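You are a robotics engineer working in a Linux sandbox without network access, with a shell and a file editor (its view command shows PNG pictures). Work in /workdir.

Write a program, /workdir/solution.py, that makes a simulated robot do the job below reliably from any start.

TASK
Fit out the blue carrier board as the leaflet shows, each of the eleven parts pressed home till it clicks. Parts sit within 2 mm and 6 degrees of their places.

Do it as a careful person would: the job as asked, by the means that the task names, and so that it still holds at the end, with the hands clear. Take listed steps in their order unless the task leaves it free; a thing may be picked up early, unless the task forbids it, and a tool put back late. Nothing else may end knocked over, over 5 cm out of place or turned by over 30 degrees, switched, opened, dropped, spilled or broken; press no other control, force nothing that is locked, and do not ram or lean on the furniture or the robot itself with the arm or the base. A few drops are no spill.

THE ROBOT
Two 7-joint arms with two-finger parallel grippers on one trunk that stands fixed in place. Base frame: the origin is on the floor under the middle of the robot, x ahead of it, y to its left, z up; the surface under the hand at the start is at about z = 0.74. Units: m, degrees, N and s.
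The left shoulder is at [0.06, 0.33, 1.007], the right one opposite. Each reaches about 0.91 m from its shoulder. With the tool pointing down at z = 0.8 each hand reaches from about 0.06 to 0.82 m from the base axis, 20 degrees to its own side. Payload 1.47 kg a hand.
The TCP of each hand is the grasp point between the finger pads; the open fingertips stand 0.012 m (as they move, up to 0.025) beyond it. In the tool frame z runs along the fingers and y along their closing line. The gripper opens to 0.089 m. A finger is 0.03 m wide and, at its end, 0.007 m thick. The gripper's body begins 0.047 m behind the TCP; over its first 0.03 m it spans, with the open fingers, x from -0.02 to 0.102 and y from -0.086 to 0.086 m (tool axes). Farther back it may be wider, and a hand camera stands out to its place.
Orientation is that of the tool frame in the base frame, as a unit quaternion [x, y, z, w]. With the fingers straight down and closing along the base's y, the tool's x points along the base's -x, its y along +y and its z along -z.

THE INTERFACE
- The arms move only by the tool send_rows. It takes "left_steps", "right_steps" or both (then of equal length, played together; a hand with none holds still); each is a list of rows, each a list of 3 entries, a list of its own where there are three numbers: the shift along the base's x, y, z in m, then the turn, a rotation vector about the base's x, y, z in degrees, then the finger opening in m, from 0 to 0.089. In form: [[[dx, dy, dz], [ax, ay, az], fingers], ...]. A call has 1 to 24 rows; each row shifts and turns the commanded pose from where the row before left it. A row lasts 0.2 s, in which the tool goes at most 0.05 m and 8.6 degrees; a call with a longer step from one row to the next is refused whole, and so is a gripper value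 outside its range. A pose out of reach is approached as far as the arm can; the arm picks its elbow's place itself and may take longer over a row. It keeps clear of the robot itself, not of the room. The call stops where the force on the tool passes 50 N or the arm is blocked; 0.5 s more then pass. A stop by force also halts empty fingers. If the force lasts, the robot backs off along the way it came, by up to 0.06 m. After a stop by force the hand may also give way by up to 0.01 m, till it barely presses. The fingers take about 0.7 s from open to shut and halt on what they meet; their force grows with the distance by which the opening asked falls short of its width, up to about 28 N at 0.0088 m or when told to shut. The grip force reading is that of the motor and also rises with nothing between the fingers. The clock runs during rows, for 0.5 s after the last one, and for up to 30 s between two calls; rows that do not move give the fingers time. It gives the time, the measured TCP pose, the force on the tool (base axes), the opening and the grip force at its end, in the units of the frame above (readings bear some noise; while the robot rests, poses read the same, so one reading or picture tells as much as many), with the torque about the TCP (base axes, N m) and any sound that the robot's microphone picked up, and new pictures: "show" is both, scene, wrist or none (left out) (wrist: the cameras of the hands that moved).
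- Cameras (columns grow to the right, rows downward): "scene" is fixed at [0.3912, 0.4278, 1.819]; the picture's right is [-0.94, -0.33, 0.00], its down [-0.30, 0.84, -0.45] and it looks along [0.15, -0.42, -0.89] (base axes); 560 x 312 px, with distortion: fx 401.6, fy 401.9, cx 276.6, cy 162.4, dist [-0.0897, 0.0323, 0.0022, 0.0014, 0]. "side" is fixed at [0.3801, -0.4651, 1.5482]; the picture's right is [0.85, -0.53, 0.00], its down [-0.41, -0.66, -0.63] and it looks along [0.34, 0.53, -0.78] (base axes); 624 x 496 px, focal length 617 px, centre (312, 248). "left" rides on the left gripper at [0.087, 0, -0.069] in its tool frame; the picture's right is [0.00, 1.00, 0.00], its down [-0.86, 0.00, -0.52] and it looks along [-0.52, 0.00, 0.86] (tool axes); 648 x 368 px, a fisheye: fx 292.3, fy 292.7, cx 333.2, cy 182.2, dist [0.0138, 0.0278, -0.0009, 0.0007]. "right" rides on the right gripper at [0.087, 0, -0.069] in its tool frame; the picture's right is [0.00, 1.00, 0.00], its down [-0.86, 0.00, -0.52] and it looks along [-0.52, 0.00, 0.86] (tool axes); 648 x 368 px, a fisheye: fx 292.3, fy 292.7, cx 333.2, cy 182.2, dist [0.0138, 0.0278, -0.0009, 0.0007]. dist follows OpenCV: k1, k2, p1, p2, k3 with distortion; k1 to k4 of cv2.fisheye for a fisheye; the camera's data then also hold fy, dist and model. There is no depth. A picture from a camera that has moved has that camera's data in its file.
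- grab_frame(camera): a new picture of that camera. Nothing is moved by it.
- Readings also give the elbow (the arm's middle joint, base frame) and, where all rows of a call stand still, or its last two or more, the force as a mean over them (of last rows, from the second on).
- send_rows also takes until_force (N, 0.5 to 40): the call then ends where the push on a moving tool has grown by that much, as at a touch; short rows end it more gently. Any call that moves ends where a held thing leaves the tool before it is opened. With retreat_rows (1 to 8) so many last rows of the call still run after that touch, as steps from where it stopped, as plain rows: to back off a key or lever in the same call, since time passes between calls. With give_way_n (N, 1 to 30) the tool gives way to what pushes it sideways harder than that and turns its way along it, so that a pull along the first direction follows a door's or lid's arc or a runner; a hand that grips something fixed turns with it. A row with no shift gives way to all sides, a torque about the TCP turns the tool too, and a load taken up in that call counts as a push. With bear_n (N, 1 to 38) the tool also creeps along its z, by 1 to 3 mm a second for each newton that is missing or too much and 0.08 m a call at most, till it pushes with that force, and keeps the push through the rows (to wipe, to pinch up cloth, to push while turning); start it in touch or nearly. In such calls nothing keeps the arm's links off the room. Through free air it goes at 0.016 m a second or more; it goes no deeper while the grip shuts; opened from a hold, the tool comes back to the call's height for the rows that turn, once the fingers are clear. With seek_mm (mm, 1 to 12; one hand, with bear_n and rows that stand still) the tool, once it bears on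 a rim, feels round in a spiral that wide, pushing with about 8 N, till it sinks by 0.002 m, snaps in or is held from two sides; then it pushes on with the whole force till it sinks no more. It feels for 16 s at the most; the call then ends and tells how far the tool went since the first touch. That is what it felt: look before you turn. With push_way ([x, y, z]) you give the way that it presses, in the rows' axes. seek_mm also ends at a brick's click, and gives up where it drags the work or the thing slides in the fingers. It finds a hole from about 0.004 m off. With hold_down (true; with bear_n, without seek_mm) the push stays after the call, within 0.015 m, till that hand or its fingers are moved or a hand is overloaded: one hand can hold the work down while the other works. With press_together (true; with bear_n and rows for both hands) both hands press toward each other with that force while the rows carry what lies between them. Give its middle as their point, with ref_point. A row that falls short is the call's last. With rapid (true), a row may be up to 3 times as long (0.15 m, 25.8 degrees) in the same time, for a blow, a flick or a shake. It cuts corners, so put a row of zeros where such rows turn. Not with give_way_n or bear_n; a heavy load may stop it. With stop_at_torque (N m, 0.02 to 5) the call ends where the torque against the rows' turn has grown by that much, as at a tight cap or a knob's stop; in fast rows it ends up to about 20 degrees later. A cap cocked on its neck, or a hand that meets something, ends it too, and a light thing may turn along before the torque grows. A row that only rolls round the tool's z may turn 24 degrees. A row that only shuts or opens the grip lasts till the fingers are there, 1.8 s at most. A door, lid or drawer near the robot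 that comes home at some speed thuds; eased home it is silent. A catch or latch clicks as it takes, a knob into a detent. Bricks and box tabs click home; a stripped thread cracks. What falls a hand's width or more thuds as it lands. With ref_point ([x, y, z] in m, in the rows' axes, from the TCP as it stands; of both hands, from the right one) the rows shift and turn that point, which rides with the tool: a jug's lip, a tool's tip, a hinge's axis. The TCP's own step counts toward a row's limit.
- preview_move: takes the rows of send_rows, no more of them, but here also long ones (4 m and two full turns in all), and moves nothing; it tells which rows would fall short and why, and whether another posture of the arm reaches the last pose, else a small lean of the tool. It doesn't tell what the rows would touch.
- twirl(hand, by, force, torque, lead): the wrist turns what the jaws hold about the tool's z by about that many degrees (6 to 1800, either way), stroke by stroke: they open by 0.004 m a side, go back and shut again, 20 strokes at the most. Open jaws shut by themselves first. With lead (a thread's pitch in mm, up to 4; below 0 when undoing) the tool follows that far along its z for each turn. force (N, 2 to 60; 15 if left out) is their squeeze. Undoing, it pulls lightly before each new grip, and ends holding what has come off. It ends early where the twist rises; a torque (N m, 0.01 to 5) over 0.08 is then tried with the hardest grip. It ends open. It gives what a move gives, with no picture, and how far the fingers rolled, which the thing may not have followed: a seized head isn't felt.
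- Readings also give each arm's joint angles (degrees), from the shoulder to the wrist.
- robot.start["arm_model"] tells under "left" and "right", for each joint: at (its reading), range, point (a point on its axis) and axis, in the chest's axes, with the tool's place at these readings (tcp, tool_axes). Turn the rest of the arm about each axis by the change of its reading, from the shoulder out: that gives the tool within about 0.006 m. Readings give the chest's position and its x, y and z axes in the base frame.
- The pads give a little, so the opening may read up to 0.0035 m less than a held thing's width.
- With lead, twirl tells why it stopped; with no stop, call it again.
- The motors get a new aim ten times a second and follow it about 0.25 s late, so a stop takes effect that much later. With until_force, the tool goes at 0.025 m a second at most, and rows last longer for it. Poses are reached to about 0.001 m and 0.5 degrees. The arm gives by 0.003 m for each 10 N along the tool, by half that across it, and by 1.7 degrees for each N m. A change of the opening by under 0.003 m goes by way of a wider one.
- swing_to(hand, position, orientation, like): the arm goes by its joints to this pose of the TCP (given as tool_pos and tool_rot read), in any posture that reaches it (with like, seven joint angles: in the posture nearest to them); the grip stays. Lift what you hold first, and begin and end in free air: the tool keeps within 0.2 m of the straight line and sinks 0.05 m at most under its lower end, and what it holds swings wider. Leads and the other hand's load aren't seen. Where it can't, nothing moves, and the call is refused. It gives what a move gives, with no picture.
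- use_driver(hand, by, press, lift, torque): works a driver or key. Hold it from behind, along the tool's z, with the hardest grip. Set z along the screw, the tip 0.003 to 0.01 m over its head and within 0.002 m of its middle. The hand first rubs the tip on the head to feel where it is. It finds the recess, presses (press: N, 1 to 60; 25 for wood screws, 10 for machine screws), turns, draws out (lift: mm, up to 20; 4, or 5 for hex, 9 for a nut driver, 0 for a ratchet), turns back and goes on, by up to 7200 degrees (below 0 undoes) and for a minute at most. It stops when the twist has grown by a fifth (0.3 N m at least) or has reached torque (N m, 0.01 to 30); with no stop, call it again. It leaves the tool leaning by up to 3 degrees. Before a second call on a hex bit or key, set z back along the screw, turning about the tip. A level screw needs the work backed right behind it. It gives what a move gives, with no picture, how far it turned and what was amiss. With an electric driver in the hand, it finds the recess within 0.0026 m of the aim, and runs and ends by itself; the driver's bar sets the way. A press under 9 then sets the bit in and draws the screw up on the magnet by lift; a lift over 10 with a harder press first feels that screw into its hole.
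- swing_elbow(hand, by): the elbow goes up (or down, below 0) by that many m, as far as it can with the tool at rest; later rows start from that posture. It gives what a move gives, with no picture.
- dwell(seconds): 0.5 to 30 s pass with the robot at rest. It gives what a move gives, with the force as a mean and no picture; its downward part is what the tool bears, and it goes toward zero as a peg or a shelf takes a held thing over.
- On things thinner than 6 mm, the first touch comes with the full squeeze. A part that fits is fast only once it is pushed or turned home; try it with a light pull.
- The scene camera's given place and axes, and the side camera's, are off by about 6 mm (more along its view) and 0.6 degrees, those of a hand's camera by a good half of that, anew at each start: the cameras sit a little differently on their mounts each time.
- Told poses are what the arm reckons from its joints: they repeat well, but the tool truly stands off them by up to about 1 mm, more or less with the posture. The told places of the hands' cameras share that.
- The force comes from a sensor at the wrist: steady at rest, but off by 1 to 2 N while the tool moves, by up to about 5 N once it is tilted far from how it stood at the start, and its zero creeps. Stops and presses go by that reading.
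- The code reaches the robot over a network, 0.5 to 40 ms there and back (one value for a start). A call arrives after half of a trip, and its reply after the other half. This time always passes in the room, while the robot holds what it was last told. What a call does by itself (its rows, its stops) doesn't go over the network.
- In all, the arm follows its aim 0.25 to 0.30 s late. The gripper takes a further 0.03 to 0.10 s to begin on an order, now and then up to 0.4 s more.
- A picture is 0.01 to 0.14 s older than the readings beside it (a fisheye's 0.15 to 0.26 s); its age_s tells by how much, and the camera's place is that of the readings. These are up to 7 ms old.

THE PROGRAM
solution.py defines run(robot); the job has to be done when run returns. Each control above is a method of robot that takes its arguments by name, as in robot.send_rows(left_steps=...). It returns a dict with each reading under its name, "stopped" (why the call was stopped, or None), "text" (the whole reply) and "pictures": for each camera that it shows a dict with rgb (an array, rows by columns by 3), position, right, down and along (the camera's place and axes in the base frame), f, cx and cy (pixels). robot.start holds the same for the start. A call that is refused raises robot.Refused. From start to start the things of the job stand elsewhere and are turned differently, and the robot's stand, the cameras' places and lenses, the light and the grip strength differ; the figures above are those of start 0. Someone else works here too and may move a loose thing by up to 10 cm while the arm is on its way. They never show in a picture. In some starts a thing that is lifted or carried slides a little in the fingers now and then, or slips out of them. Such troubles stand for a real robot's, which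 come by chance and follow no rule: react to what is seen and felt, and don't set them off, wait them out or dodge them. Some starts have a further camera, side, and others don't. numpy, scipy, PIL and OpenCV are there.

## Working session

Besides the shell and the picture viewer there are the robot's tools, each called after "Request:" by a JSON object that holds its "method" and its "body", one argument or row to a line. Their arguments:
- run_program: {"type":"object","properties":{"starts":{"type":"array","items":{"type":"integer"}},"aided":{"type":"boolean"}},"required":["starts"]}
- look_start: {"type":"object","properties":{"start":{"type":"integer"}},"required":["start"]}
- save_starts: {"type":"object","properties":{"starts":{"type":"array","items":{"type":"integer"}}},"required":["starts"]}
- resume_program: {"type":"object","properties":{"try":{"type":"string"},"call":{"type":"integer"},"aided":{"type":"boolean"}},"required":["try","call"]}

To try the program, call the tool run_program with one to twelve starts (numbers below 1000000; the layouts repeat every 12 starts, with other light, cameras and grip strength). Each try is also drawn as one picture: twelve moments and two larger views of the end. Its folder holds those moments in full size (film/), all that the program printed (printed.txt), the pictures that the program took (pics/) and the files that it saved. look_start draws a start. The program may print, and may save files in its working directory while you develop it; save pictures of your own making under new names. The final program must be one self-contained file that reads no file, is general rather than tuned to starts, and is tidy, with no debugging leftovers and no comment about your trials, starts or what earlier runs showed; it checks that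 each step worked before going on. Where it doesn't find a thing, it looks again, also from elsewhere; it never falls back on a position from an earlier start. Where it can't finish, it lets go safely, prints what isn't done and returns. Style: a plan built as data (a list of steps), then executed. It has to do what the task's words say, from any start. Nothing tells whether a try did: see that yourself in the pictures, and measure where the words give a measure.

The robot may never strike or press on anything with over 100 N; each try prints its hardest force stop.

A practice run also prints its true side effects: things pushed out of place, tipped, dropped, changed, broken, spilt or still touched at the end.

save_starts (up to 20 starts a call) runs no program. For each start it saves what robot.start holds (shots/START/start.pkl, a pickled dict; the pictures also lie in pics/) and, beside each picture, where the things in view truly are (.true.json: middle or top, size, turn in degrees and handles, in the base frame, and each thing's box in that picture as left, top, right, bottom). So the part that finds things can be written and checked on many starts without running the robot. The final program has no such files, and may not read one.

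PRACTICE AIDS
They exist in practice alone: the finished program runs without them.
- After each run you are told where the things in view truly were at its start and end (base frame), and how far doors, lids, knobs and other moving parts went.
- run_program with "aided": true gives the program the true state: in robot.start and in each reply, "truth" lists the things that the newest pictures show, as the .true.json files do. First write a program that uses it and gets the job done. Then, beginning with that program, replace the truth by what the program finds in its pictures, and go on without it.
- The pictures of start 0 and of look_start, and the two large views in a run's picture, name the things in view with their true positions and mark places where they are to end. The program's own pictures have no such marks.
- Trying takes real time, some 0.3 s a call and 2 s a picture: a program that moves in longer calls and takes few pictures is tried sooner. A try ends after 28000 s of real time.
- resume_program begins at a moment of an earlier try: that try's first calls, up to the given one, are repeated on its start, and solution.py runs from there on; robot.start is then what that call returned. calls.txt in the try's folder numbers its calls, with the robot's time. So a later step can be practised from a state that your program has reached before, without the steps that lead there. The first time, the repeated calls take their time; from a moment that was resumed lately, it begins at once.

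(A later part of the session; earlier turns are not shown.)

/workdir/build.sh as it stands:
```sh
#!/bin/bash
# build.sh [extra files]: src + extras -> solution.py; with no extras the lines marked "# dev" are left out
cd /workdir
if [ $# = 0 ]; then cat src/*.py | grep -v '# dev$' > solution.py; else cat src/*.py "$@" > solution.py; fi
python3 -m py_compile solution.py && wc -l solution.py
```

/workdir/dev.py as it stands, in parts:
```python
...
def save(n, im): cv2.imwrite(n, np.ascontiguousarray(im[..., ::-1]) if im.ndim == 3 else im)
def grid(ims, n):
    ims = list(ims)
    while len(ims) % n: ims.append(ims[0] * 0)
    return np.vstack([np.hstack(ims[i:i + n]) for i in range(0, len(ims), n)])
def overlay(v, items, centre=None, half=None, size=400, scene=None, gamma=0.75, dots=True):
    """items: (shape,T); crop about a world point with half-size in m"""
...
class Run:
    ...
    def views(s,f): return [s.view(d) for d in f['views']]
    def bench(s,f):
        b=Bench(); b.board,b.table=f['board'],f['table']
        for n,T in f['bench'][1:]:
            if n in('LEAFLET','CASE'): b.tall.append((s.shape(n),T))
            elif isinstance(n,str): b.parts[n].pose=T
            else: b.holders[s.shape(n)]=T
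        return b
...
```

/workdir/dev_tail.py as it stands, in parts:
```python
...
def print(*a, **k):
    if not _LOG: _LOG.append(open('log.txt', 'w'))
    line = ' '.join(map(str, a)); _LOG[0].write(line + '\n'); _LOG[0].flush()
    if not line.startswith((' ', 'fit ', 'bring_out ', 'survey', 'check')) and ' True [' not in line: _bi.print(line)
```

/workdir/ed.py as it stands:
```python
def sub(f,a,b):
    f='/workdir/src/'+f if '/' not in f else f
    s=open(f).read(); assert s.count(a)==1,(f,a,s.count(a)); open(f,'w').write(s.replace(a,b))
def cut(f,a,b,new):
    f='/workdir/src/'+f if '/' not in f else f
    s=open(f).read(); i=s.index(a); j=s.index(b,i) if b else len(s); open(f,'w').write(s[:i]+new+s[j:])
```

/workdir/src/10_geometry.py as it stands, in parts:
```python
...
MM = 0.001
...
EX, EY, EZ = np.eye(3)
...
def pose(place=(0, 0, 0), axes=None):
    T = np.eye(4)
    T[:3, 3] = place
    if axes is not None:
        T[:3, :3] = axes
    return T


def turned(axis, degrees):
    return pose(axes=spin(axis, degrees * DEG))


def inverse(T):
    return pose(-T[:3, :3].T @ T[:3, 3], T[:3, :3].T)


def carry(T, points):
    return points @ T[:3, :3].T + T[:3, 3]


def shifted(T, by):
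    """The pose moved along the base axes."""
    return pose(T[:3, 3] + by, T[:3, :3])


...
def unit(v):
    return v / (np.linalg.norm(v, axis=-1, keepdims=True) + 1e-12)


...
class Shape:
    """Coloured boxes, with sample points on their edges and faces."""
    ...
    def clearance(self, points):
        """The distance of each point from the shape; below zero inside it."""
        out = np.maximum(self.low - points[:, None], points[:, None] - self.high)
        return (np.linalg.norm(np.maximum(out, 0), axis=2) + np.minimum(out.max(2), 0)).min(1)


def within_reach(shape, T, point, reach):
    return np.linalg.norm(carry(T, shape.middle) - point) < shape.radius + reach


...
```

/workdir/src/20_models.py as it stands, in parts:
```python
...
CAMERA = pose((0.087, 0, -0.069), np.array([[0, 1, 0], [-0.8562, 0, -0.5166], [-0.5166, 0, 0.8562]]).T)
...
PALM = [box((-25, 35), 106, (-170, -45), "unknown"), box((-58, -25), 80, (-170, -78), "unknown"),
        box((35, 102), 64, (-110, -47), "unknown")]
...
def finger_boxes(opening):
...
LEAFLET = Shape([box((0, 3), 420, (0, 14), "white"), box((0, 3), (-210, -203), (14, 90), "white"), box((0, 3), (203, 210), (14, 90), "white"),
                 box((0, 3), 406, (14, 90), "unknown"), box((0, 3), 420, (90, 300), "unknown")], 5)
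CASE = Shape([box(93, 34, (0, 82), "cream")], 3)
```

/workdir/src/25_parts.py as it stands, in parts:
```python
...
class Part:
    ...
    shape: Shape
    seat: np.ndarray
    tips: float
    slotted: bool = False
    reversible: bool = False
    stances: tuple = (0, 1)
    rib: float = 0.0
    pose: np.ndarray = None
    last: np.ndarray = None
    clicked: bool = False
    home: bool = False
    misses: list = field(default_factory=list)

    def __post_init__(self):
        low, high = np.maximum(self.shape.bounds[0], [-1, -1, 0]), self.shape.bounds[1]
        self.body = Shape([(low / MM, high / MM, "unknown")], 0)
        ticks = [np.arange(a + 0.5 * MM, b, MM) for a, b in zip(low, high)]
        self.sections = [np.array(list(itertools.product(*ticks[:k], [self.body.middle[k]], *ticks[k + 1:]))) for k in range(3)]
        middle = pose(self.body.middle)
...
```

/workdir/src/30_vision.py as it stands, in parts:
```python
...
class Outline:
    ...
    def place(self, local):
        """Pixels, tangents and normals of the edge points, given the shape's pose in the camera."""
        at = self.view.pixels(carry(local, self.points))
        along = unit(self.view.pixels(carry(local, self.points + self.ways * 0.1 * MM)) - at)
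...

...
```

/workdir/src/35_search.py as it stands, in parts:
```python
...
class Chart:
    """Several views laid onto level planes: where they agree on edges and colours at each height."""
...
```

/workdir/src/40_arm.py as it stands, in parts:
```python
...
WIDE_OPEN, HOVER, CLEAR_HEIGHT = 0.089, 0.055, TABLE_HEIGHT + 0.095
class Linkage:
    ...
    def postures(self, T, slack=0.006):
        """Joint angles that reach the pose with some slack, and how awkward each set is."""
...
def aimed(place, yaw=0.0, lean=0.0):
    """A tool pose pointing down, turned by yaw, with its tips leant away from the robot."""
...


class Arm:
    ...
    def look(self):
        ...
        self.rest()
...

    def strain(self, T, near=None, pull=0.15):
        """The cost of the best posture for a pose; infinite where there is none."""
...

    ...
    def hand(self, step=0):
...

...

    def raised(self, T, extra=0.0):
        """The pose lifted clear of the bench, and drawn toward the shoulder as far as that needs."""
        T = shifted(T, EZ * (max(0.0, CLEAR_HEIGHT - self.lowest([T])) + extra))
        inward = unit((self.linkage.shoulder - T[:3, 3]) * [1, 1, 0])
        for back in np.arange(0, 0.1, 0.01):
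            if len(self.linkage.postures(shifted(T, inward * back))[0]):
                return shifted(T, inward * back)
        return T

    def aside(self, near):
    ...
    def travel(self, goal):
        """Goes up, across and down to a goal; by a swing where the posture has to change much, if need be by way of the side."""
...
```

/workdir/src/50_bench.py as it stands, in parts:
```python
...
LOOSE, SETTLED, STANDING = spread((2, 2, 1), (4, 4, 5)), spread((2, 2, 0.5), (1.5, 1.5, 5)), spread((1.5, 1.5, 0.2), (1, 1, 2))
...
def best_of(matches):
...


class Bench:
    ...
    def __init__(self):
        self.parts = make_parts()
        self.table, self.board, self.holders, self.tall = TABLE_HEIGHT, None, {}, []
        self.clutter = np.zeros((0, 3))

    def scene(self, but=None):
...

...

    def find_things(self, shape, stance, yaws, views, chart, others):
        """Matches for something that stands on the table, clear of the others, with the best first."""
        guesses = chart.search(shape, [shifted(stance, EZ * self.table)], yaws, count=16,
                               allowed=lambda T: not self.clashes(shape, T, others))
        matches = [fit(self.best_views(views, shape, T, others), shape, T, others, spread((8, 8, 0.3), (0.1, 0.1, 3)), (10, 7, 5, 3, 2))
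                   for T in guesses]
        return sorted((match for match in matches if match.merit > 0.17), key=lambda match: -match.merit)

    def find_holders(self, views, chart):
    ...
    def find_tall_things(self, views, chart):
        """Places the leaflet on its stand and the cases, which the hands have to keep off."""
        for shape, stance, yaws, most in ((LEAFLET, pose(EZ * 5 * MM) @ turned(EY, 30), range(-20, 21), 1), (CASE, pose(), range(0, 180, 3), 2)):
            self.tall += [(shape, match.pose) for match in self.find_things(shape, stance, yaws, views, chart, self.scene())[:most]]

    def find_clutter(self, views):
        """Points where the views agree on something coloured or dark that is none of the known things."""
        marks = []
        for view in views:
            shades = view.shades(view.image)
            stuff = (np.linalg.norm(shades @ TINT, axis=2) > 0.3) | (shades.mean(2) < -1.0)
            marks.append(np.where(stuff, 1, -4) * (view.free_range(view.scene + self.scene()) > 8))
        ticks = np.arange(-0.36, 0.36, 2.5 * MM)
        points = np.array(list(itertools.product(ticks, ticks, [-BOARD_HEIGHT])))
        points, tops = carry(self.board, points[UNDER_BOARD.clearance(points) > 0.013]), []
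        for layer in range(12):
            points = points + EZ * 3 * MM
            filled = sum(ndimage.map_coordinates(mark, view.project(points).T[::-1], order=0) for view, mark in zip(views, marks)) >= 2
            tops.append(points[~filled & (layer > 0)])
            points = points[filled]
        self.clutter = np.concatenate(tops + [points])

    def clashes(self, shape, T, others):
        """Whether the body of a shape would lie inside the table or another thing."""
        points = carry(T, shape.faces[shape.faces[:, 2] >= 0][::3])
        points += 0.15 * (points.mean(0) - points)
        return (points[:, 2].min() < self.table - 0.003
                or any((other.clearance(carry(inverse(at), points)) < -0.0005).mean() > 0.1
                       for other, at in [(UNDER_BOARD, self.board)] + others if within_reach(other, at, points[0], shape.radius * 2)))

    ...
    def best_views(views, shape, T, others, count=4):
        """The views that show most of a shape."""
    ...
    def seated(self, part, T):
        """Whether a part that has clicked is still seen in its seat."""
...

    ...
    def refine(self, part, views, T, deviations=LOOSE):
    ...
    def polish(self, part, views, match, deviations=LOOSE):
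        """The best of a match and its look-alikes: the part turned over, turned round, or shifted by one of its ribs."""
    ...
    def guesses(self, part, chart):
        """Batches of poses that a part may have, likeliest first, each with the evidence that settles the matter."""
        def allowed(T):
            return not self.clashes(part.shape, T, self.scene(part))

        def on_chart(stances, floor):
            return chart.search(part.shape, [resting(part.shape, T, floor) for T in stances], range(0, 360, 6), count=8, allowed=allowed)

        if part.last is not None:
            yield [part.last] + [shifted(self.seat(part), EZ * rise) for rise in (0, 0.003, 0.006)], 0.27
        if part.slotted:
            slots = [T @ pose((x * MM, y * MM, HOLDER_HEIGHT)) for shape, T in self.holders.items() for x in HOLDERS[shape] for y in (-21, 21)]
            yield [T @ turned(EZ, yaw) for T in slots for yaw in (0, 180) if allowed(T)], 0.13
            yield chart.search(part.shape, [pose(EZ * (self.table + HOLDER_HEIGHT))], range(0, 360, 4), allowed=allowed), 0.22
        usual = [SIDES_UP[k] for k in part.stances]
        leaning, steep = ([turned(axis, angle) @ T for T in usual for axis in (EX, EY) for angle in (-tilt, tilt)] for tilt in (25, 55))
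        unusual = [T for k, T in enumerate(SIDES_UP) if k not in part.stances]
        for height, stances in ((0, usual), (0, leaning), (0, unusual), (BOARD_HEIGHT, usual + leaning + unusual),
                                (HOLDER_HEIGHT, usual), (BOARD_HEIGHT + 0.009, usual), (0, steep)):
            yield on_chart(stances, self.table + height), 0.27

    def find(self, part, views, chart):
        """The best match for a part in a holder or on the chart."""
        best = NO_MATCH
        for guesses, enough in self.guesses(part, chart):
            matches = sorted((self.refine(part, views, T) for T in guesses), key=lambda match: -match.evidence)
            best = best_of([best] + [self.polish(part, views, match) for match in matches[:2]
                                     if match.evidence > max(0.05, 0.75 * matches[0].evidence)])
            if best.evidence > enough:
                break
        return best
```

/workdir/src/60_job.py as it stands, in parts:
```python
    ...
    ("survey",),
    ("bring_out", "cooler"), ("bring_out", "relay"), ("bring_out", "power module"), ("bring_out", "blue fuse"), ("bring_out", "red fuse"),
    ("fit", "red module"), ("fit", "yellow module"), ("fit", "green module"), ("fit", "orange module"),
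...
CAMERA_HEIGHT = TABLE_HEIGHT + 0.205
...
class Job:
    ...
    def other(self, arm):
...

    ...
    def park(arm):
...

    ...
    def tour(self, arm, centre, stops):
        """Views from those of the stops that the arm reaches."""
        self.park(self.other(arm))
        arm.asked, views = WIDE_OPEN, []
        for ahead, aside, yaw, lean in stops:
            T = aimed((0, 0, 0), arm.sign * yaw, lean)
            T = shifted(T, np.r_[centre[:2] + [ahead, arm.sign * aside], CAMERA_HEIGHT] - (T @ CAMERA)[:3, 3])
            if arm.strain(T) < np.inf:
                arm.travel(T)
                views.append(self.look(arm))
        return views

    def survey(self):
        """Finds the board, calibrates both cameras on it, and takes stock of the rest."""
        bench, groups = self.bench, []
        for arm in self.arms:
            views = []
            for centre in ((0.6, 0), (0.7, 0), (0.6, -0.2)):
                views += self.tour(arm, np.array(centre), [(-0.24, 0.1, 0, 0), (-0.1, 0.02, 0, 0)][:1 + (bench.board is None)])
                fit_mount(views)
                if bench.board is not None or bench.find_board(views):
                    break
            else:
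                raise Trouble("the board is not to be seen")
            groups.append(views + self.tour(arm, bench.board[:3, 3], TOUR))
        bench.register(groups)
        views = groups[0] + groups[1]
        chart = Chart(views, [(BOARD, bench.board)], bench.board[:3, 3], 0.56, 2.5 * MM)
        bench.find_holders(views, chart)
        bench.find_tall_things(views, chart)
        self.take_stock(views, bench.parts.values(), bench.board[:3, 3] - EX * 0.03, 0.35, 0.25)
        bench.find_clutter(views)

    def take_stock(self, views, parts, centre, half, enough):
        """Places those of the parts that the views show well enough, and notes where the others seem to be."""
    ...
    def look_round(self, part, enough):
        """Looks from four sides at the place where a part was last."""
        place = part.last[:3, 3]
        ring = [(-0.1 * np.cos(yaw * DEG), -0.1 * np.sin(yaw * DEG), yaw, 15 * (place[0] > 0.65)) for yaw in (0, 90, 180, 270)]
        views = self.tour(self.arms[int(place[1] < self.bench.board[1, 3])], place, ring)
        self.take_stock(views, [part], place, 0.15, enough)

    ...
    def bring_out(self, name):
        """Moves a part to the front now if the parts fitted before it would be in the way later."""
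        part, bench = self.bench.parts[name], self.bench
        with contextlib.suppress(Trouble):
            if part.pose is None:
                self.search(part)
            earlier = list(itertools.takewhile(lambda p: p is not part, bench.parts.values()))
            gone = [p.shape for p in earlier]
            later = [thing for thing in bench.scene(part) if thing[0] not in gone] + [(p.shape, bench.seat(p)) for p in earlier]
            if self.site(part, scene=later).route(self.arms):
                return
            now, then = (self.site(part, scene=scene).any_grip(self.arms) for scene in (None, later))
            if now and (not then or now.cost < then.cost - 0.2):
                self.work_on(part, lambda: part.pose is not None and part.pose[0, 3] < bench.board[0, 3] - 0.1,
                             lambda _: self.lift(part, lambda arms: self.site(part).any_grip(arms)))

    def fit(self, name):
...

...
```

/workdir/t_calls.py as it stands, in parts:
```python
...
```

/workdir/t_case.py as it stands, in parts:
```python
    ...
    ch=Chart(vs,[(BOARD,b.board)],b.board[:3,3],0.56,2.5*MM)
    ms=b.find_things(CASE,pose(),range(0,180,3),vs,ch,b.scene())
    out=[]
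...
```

```bash
cd /workdir && python3 - <<'EOF'
exec(open('/workdir/dev.py').read())
R=Run('022_start208'); f=[f for f in R.F if f['part']=='relay' and f['kind']=='find' and f['n']>61][0]
b=R.bench(f); vs=R.views(f); p=b.parts['relay']; print(f['n'],len(vs),f['last'][:3,3],f['got'],f['edges'],f['colour'],f['chart'])
for v in vs: print(v.n,v.side,v.eye)
m=b.refine(p,vs,f['last']); print(m.edges,m.colour,m.evidence)
ims=[overlay(v,[(p.shape,f['last'])]+b.tall,size=640,gamma=1.0) for v in vs]
save('v/a.png',grid(ims,2))
EOF
python3 t_calls.py 022_start208 66 90 | cut -c1-200
```

```text
76 0 [0.7356 0.044  0.7469] None 0.0 0.0 (array([ 0.5856, -0.106 ]), array([240, 240]), 0.00125)
0.0 0.0 0.0
66 dwell 0.5 left [0.7114, 0.0525, 0.8215] [-0.3, -0.3, 0.3] [19, 46, 5, 79, -7, 40, 7] 0.036 
67 grab_ left
68 send_ ([3.0, -1.0, -14.0], [-0.0, -0.0, -1.0], 1, 0.037) left [0.7138, 0.0522, 0.8065] [-0.4, -0.2, 0.4] [19, 48, 5, 79, -7, 39, 6] 0.036 
69 send_ ([10.0, -4.0, -39.0], [-0.0, 0.0, 0.0], 11, 0.037) 3.5 left [0.7176, 0.0507, 0.7872] [-0.4, 0.4, 1.2] [19, 50, 5, 77, -7, 38, 6] 0.036 stopped in row 6 (left hand): the force on the tool chan
70 send_ ([-4.0, 1.0, 20.0], [0.0, -0.0, -0.0], 2, 0.037) left [0.7141, 0.0509, 0.8073] [-0.4, 0.0, 0.3] [19, 48, 6, 79, -7, 39, 6] 0.036 
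71 dwell 1.0 left [0.7144, 0.0508, 0.8073] [-0.5, -0.1, 0.5] [19, 48, 6, 78, -7, 39, 6] 0.036 
72 send_ ([-9.0, 3.0, 39.0], [-0.0, -0.0, -0.0], 4, 0.037) left [0.7057, 0.0539, 0.8464] [-0.7, 0.1, 0.0] [19, 42, 6, 81, -6, 42, 6] 0.036 
73 dwell 1.0 left [0.7053, 0.054, 0.8465] [-0.5, -0.2, 0.0] [19, 42, 6, 81, -6, 42, 6] 0.036 
74 send_ ([-45.0, -1.0, 21.0], [0.0, -0.0, -0.0], 3, 0.037) left [0.66, 0.0534, 0.8671] [-0.4, -0.2, 1.1] [20, 33, 6, 94, -7, 39, 8] 0.036 
75 swing left [0.32, 0.46, 0.99] [-27.43, -36.92, 0.73, 146.41, 0.46, 70.51, 3.0] left [0.3205, 0.4598, 0.9851] [-0.1, 0.3, 0.2] [-26, -37, 0, 146, 0, 70, 4] 0.036 
76 send_ ([-0.0, -0.0, -5.0], [-0.0, 0.0, 0.0], 2, 0.037) left [0.3198, 0.4593, 0.9798] [0.3, 0.7, -0.2] [-26, -37, 0, 147, 0, 70, 4] 0.036 
77 send_ ([-0.0, -1.0, 5.0], [0.0, -0.0, 0.0], 1, 0.089) left [0.3201, 0.4595, 0.9846] [0.2, 0.4, -0.2] [-26, -37, 0, 146, 0, 70, 4] 0.0888 
78 swing left [0.49, 0.19, 0.88] [15.69, 3.82, 2.19, 127.56, -0.19, 48.62, -162.0] left [0.4938, 0.1895, 0.8812] [0.4, 0.5, -0.4] [12, 4, 6, 127, -1, 49, -162] 0.0888 
79 send_ ([-0.0, -0.0, -5.0], [0.0, -0.0, -0.0], 2, 0.089) left [0.4938, 0.1899, 0.8759] [-0.1, 0.4, -0.4] [12, 4, 6, 128, -1, 48, -161] 0.0888 
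80 dwell 0.5 left [0.4938, 0.1899, 0.876] [0.1, 0.2, -0.2] [12, 4, 6, 128, -1, 48, -161] 0.0888 
81 grab_ left
82 send_ ([-0.0, -0.0, 5.0], [0.0, 0.0, 0.0], 1, 0.089) left [0.4936, 0.1897, 0.8812] [0.2, 0.2, -0.1] [12, 4, 6, 127, -1, 49, -161] 0.0888 
83 swing left [0.66, 0.2, 0.89] [-21.04, 35.57, 42.77, 92.03, -29.15, 58.54, -150.0] left [0.66, 0.2, 0.8886] [-0.3, 0.1, -0.1] [-21, 36, 42, 92, -29, 59, -150] 0.0888 
84 send_ ([100.0, -0.0, -5.0], [0.0, 0.0, 0.0], 4, 0.089) left [0.759, 0.1997, 0.8833] [0.1, 0.1, -0.5] [-6, 57, 36, 52, -32, 74, -157] 0.0888 
85 dwell 0.5 left [0.7589, 0.1997, 0.8835] [0.2, 0.3, -0.1] [-6, 57, 36, 53, -32, 73, -157] 0.0888 
86 grab_ left
87 send_ ([-100.0, -0.0, 5.0], [0.0, -0.0, 0.0], 4, 0.089) left [0.6592, 0.1997, 0.8886] [-0.2, -0.1, -0.6] [-20, 35, 42, 92, -28, 58, -150] 0.0888 
88 swing left [0.61, 0.18, 0.88] [17.27, 23.48, -1.91, 100.53, 0.92, 56.01, -75.0] left [0.6071, 0.1764, 0.8806] [0.0, 0.5, -0.4] [16, 24, 0, 100, 0, 56, -75] 0.0888 
89 send_ ([-0.0, -0.0, -5.0], [-0.0, -0.0, 0.0], 2, 0.089) left [0.6067, 0.177, 0.8755] [0.2, 0.5, -0.5] [16, 24, 0, 101, 0, 56, -75] 0.0888 Traceback (most recent call last):
  File "<stdin>", line 7, in <module>
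  File "<string>", line 10, in grid
    return _nx.concatenate(arrs, 0, dtype=dtype, casting=casting)
           ~~~~~~~~~~~~~~~^^^^^^^^^^^^^^^^^^^^^^^^^^^^^^^^^^^^^^^
ValueError: need at least one array to concatenate
```

View /workdir/v/a.png

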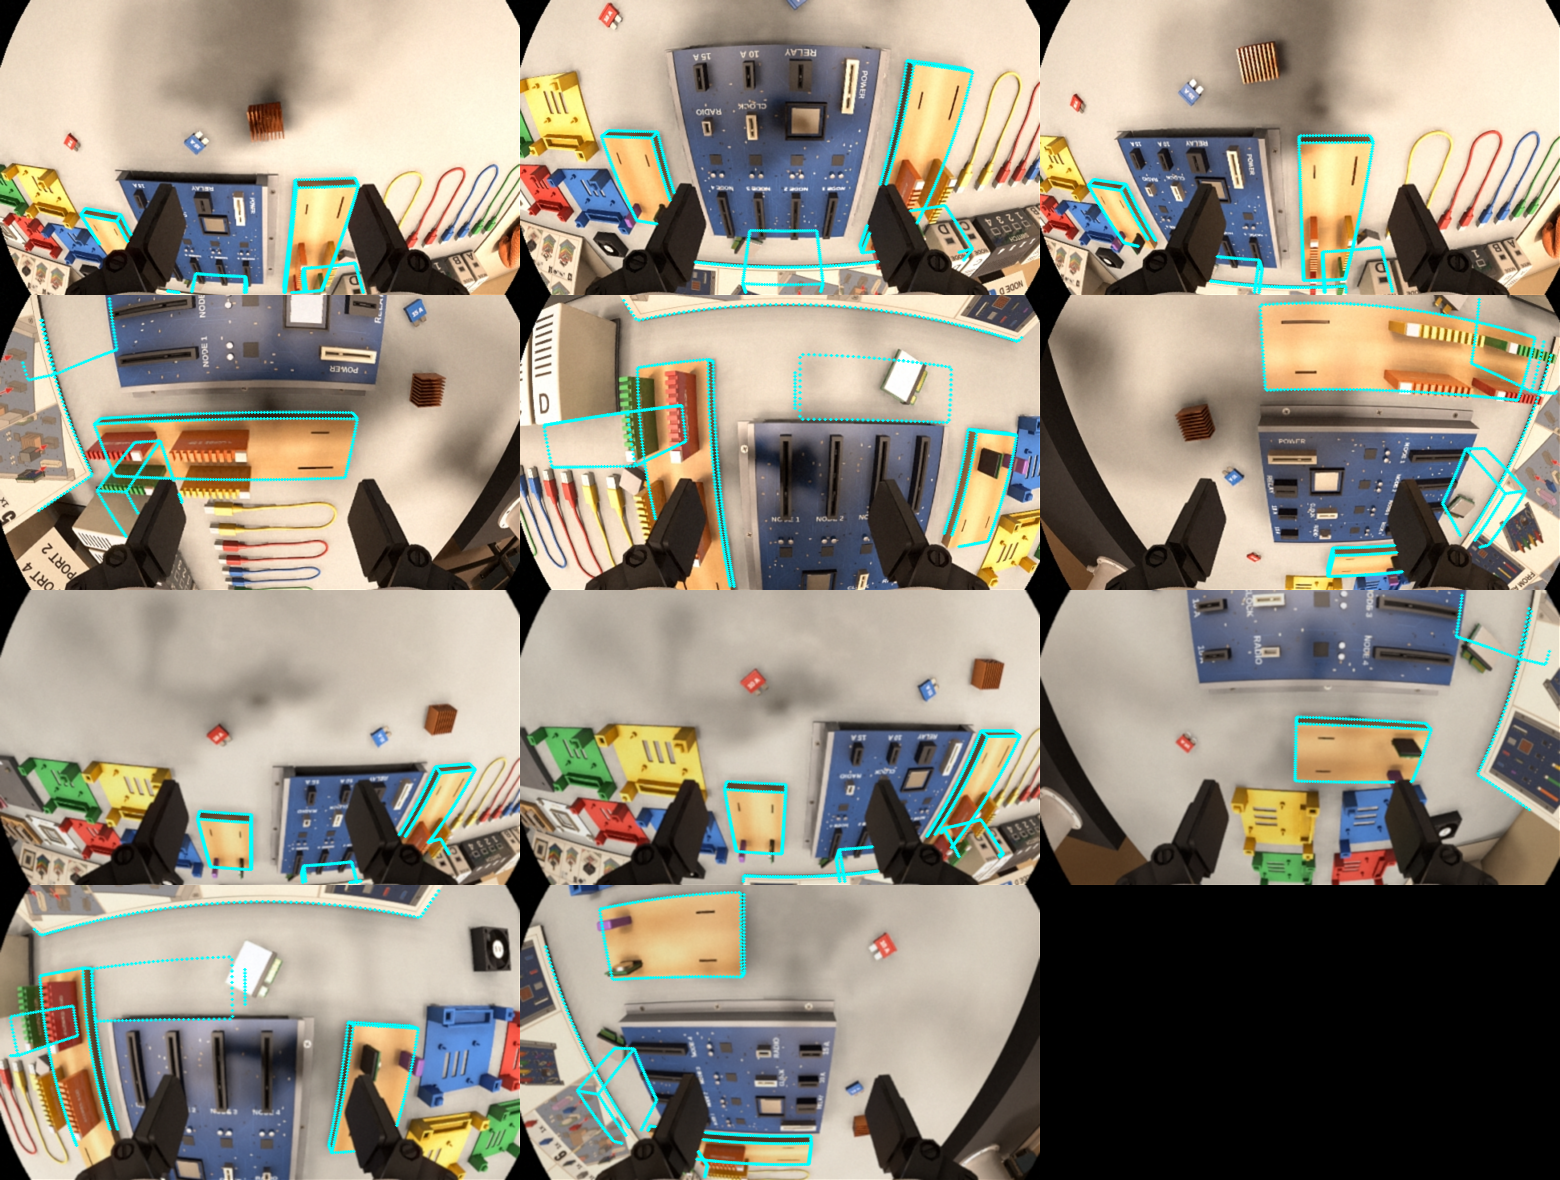

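```bash
cd /workdir && python3 - <<'EOF'
from ed import *
sub('25_parts.py','''    last: np.ndarray = None
''','''    last: np.ndarray = None
    first: "Match" = None
''')
sub('50_bench.py','''        self.clutter = np.zeros((0, 3))
''','''        self.clutter, self.first_views, self.first_scene = np.zeros((0, 3)), [], []
''')
sub('50_bench.py','''        return sorted((match for match in matches if match.merit > 0.17), key=lambda match: -match.merit)
''','''        return sorted((match for match in matches if match.merit > enough), key=lambda match: -match.merit)
''')
sub('50_bench.py','def find_things(self, shape, stance, yaws, views, chart, others):','def find_things(self, shape, stance, yaws, views, chart, others, enough=0.17):')
cut('50_bench.py','''        """Places the leaflet on its stand''','    def find_clutter','''        """Places the leaflet on its stand and the cases, which face the robot and which the hands have to keep off."""
        for shape, stance, most, enough in ((LEAFLET, pose(EZ * 5 * MM) @ turned(EY, 30), 1, 0.17), (CASE, pose(), 2, 0.21)):
            matches = self.find_things(shape, stance, range(-20, 21), views, chart, self.scene(), enough)
            self.tall += [(shape, match.pose) for match in matches[:most]]

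''')
sub('50_bench.py','''    def clashes(self, shape, T, others):''','''    def remember(self, views):
        """Keeps the first views and what they showed, to tell the parts from other things later."""
        self.first_views, self.first_scene = views, self.scene()
        for part in self.parts.values():
            part.first = None if part.pose is None else self.refine(part, views, part.pose)

    def stood_there(self, part, match):
        """Whether a match is some other thing, which the first views show there while they show the part elsewhere."""
        shape = part.shape
        if (not part.first or min(part.first.merit, match.merit) < 0.08 or self.seated(part, match.pose)
                or within_reach(shape, part.first.pose, carry(match.pose, shape.middle), shape.radius)):
            return False
        others = [thing for thing in self.first_scene if thing[0] is not shape]
        before = fit(self.best_views(self.first_views, shape, match.pose, others), shape, match.pose, others, LOOSE, (3, 2, 1.5))
        return before.merit > 0.3 * match.merit and before.evidence < part.first.evidence

    def clashes(self, shape, T, others):''')
cut('50_bench.py','''            matches = sorted((self.refine(part, views, T) for T in guesses)''','            if best.evidence > enough','''            matches = [self.refine(part, views, T) for T in guesses]
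            matches = sorted((match for match in matches if not self.stood_there(part, match)), key=lambda match: -match.evidence)
            matches = [self.polish(part, views, match) for match in matches[:2] if match.evidence > max(0.05, 0.75 * matches[0].evidence)]
            best = best_of([best] + [match for match in matches if not self.stood_there(part, match)])
''')
sub('50_bench.py','yield on_chart(stances, self.table + height), 0.27','yield on_chart(stances, self.table + height), 0.33')
sub('60_job.py','''        bench.find_clutter(views)
''','''        bench.find_clutter(views)
        bench.remember(views)
''')
cut('60_job.py','''        """Views from those of the stops''','    def survey','''        """Views from the stops, each drawn toward the shoulder till the arm reaches it with the hand clear of tall things."""
        self.park(self.other(arm))
        arm.asked, views, hand = WIDE_OPEN, [], Shape(finger_boxes(WIDE_OPEN) + PALM, 0)
        for ahead, aside, yaw, lean in stops:
            stop = aimed((0, 0, 0), arm.sign * yaw, lean)
            stop = shifted(stop, np.r_[centre[:2] + [ahead, arm.sign * aside], CAMERA_HEIGHT] - (stop @ CAMERA)[:3, 3])
            for back in np.arange(0, 0.11, 0.02):
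                T = shifted(stop, arm.inward(stop) * back)
                if arm.strain(T) < np.inf and all(shape.clearance(carry(inverse(at) @ T, hand.corners)).min() > 0.015
                                                  for shape, at in self.bench.tall):
                    arm.travel(T)
                    views.append(self.look(arm))
                    break
        return views

''')
sub('60_job.py','self.arms[int(place[1] < self.bench.board[1, 3])]','self.arms[int(place[1] < 0)]')
sub('40_arm.py','''    def raised(self, T, extra=0.0):''','''    def inward(self, T):
        return unit((self.linkage.shoulder - T[:3, 3]) * [1, 1, 0])

    def raised(self, T, extra=0.0):''')
sub('40_arm.py','''        inward = unit((self.linkage.shoulder - T[:3, 3]) * [1, 1, 0])
        for back in np.arange(0, 0.1, 0.01):
            if len(self.linkage.postures(shifted(T, inward * back))[0]):
                return shifted(T, inward * back)
        return T
''','''        nearer = (shifted(T, self.inward(T) * back) for back in np.arange(0, 0.1, 0.01))
        return next((there for there in nearer if len(self.linkage.postures(there)[0])), T)
''')
EOF
sed -i 's/ms=b.find_things(CASE,pose(),range(0,180,3),vs,ch,b.scene())/ms=b.find_things(CASE,pose(),range(-20,21),vs,ch,b.scene(),0.12)/' t_case.py
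export OMP_NUM_THREADS=1; (python3 t_case.py 022_start204 022_start205 022_start206 022_start207 022_start209 022_start200 020_start108 > /tmp/a.txt 2>&1 & python3 t_case.py 019_start97 020_start105 022_start201 022_start208 022_start210 022_start211 022_start203 > /tmp/b.txt 2>&1; wait); cat /tmp/a.txt /tmp/b.txt
```

```text
start204 T(0.17,0.25,2) e0.49 c0.66 m0.29 v0.17 | F(0.17,0.21,0) e0.24 c0.81 m0.13 v0.06
start205 T(0.17,0.25,0) e0.51 c0.75 m0.34 v0.24
start206 T(0.17,0.25,-0) e0.46 c0.73 m0.29 v0.23 | T(0.17,0.29,1) e0.30 c0.72 m0.17 v0.11 | F(0.14,0.25,2) e0.23 c0.79 m0.13 v0.08
start207 T(0.17,0.25,-0) e0.39 c0.82 m0.26 v0.20 | T(0.17,0.29,0) e0.34 c0.85 m0.22 v0.15 | F(0.14,0.25,-1) e0.21 c0.87 m0.12 v0.07
start209 T(0.17,0.25,0) e0.49 c0.72 m0.32 v0.25 | T(0.17,0.29,0) e0.29 c0.73 m0.16 v0.08 | F(0.14,0.25,-1) e0.24 c0.79 m0.13 v0.07
start200 T(0.17,0.25,-4) e0.43 c0.80 m0.29 v0.21 | T(0.17,0.29,0) e0.35 c0.79 m0.22 v0.14 | F(0.14,0.25,-0) e0.25 c0.84 m0.14 v0.08
start108 T(0.17,0.25,1) e0.47 c0.82 m0.33 v0.20 | F(0.17,0.21,0) e0.24 c0.82 m0.14 v0.07
start97 T(0.17,0.25,1) e0.58 c0.73 m0.40 v0.26 | F(0.17,0.21,-1) e0.23 c0.81 m0.12 v0.06
start105 T(0.17,0.25,1) e0.50 c0.83 m0.36 v0.28 | T(0.17,0.29,-0) e0.33 c0.85 m0.21 v0.14 | F(0.20,0.25,-0) e0.34 c0.71 m0.20 v0.13 | F(0.19,0.18,14) e0.23 c0.85 m0.13 v0.07
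start201 T(0.17,0.25,0) e0.54 c0.82 m0.39 v0.32 | T(0.17,0.29,0) e0.33 c0.82 m0.21 v0.13 | F(0.14,0.25,1) e0.22 c0.88 m0.13 v0.07
start208 T(0.17,0.25,-0) e0.44 c0.84 m0.30 v0.26 | T(0.17,0.29,1) e0.31 c0.84 m0.20 v0.11 | F(0.20,0.25,-0) e0.28 c0.76 m0.16 v0.10 | F(0.14,0.25,-0) e0.23 c0.89 m0.13 v0.07
start210 T(0.17,0.25,0) e0.49 c0.77 m0.33 v0.26 | T(0.17,0.29,0) e0.33 c0.79 m0.20 v0.13 | F(0.14,0.25,0) e0.24 c0.83 m0.14 v0.07
start211 T(0.17,0.25,0) e0.47 c0.77 m0.31 v0.28 | T(0.17,0.29,1) e0.32 c0.77 m0.19 v0.12 | F(0.14,0.25,-0) e0.25 c0.82 m0.14 v0.09
start203 T(0.17,0.25,-0) e0.49 c0.79 m0.34 v0.26 | T(0.17,0.29,1) e0.33 c0.80 m0.20 v0.13 | F(0.20,0.25,-0) e0.30 c0.71 m0.17 v0.10 | F(0.14,0.25,-0) e0.26 c0.84 m0.15 v0.08 | F(0.14,0.21,2) e0.21 c0.90 m0.12 v0.06
```

```bash
cd /workdir && python3 - <<'EOF'
from ed import *
sub('60_job.py','''                    arm.travel(T)
                    views.append(self.look(arm))
                    break
''','''                    with contextlib.suppress(Trouble):
                        arm.travel(T)
                        views.append(self.look(arm))
                    break
''')
EOF
cat > t_guard.py <<'EOF'
"""t_guard.py RUN:n,n,..: replays the finds at these calls with the present code"""
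exec(open('/workdir/dev.py').read())
cv2.setNumThreads(1)
for a in sys.argv[1:]:
    run,ns=a.split(':'); ns=[int(n) for n in ns.split(',')]
    R=Run(run); f0=[f for f in R.F if f['n']==R.F[0]['n']][-1]; first=R.views(f0)
    for f in R.F:
        if f['kind']!='find' or f['n'] not in ns or (f['part'] in ('clock','radio') or 'module' in f['part'] and f['part']!='power module') and len(f['views'])>4: continue
        b=R.bench(f0); b.parts[f0['part']].pose=f0['got']; b.remember(first); now=R.bench(f)
        for k,p in b.parts.items(): p.pose=now.parts[k].pose
        p=b.parts[f['part']]; p.last=f['last']; vs=R.views(f); low,size,cell=f['chart']; t=time.time()
        m=b.find(p,vs,Chart(vs,b.scene(p),low+size*cell/2,size*cell/2,cell))
        print(run[4:],f['n'],p.name,'was',f['got'] is not None and f['got'][:3,3].round(3),'now',m.merit and m.pose[:3,3].round(3),f'e{m.edges:.2f} c{m.colour:.2f} v{m.evidence:.2f}',round(time.time()-t),'s',flush=True)
EOF
export OMP_NUM_THREADS=1; (python3 t_guard.py 022_start209:166,184,218,1510 > /tmp/a.txt 2>&1 & python3 t_guard.py 022_start203:98,270,459,589 022_start202:446 022_start207:416 021_start116:676,724,745 021_start111:2221,2005 020_start101:143,159 > /tmp/b.txt 2>&1; wait); cat /tmp/a.txt /tmp/b.txt
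```

```text
start209 166 blue fuse was [ 0.654 -0.372  0.745] now [0.406 0.038 0.745] e0.49 c0.72 v0.18 65 s
start209 184 blue fuse was [ 0.713 -0.379  0.75 ] now 0.0 e0.00 c0.00 v0.00 23 s
start209 218 blue fuse was [ 0.714 -0.357  0.765] now 0.0 e0.00 c0.00 v0.00 23 s
start209 1510 blue fuse was [0.619 0.382 0.745] now [0.491 0.184 0.745] e0.79 c0.86 v0.31 63 s
start203 98 blue fuse was [0.372 0.137 0.742] now [0.372 0.137 0.742] e0.70 c0.72 v0.56 1 s
start203 270 cooler was [ 0.372 -0.104  0.739] now [ 0.372 -0.104  0.739] e0.66 c0.69 v0.69 10 s
start203 459 power module was [0.377 0.037 0.746] now [0.377 0.037 0.746] e0.55 c0.64 v0.47 4 s
start203 589 blue fuse was [ 0.494 -0.1    0.773] now [ 0.494 -0.1    0.773] e0.56 c0.94 v0.38 3 s
start202 446 blue fuse was [ 0.751 -0.152  0.742] now [ 0.751 -0.152  0.742] e0.71 c0.81 v0.62 3 s
start207 416 power module was [0.392 0.05  0.745] now [0.392 0.05  0.745] e0.60 c0.86 v0.55 8 s
start116 676 orange module was [0.73  0.144 0.77 ] now [0.64  0.102 0.801] e0.30 c0.59 v0.10 63 s
start116 745 orange module was [0.73  0.105 0.756] now [0.663 0.149 0.762] e0.27 c0.79 v0.09 54 s
start111 2005 clock was [0.705 0.014 0.746] now [ 0.607 -0.111  0.742] e0.36 c0.54 v0.13 8 s
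start101 143 power module was [0.761 0.078 0.745] now [0.585 0.012 0.745] e0.48 c0.65 v0.35 4 s
start101 159 power module was [0.645 0.001 0.759] now [0.645 0.001 0.759] e0.37 c0.78 v0.14 30 s
```

```bash
cd /workdir && ./build.sh dev_tail.py
```

```text
1923 solution.py
```

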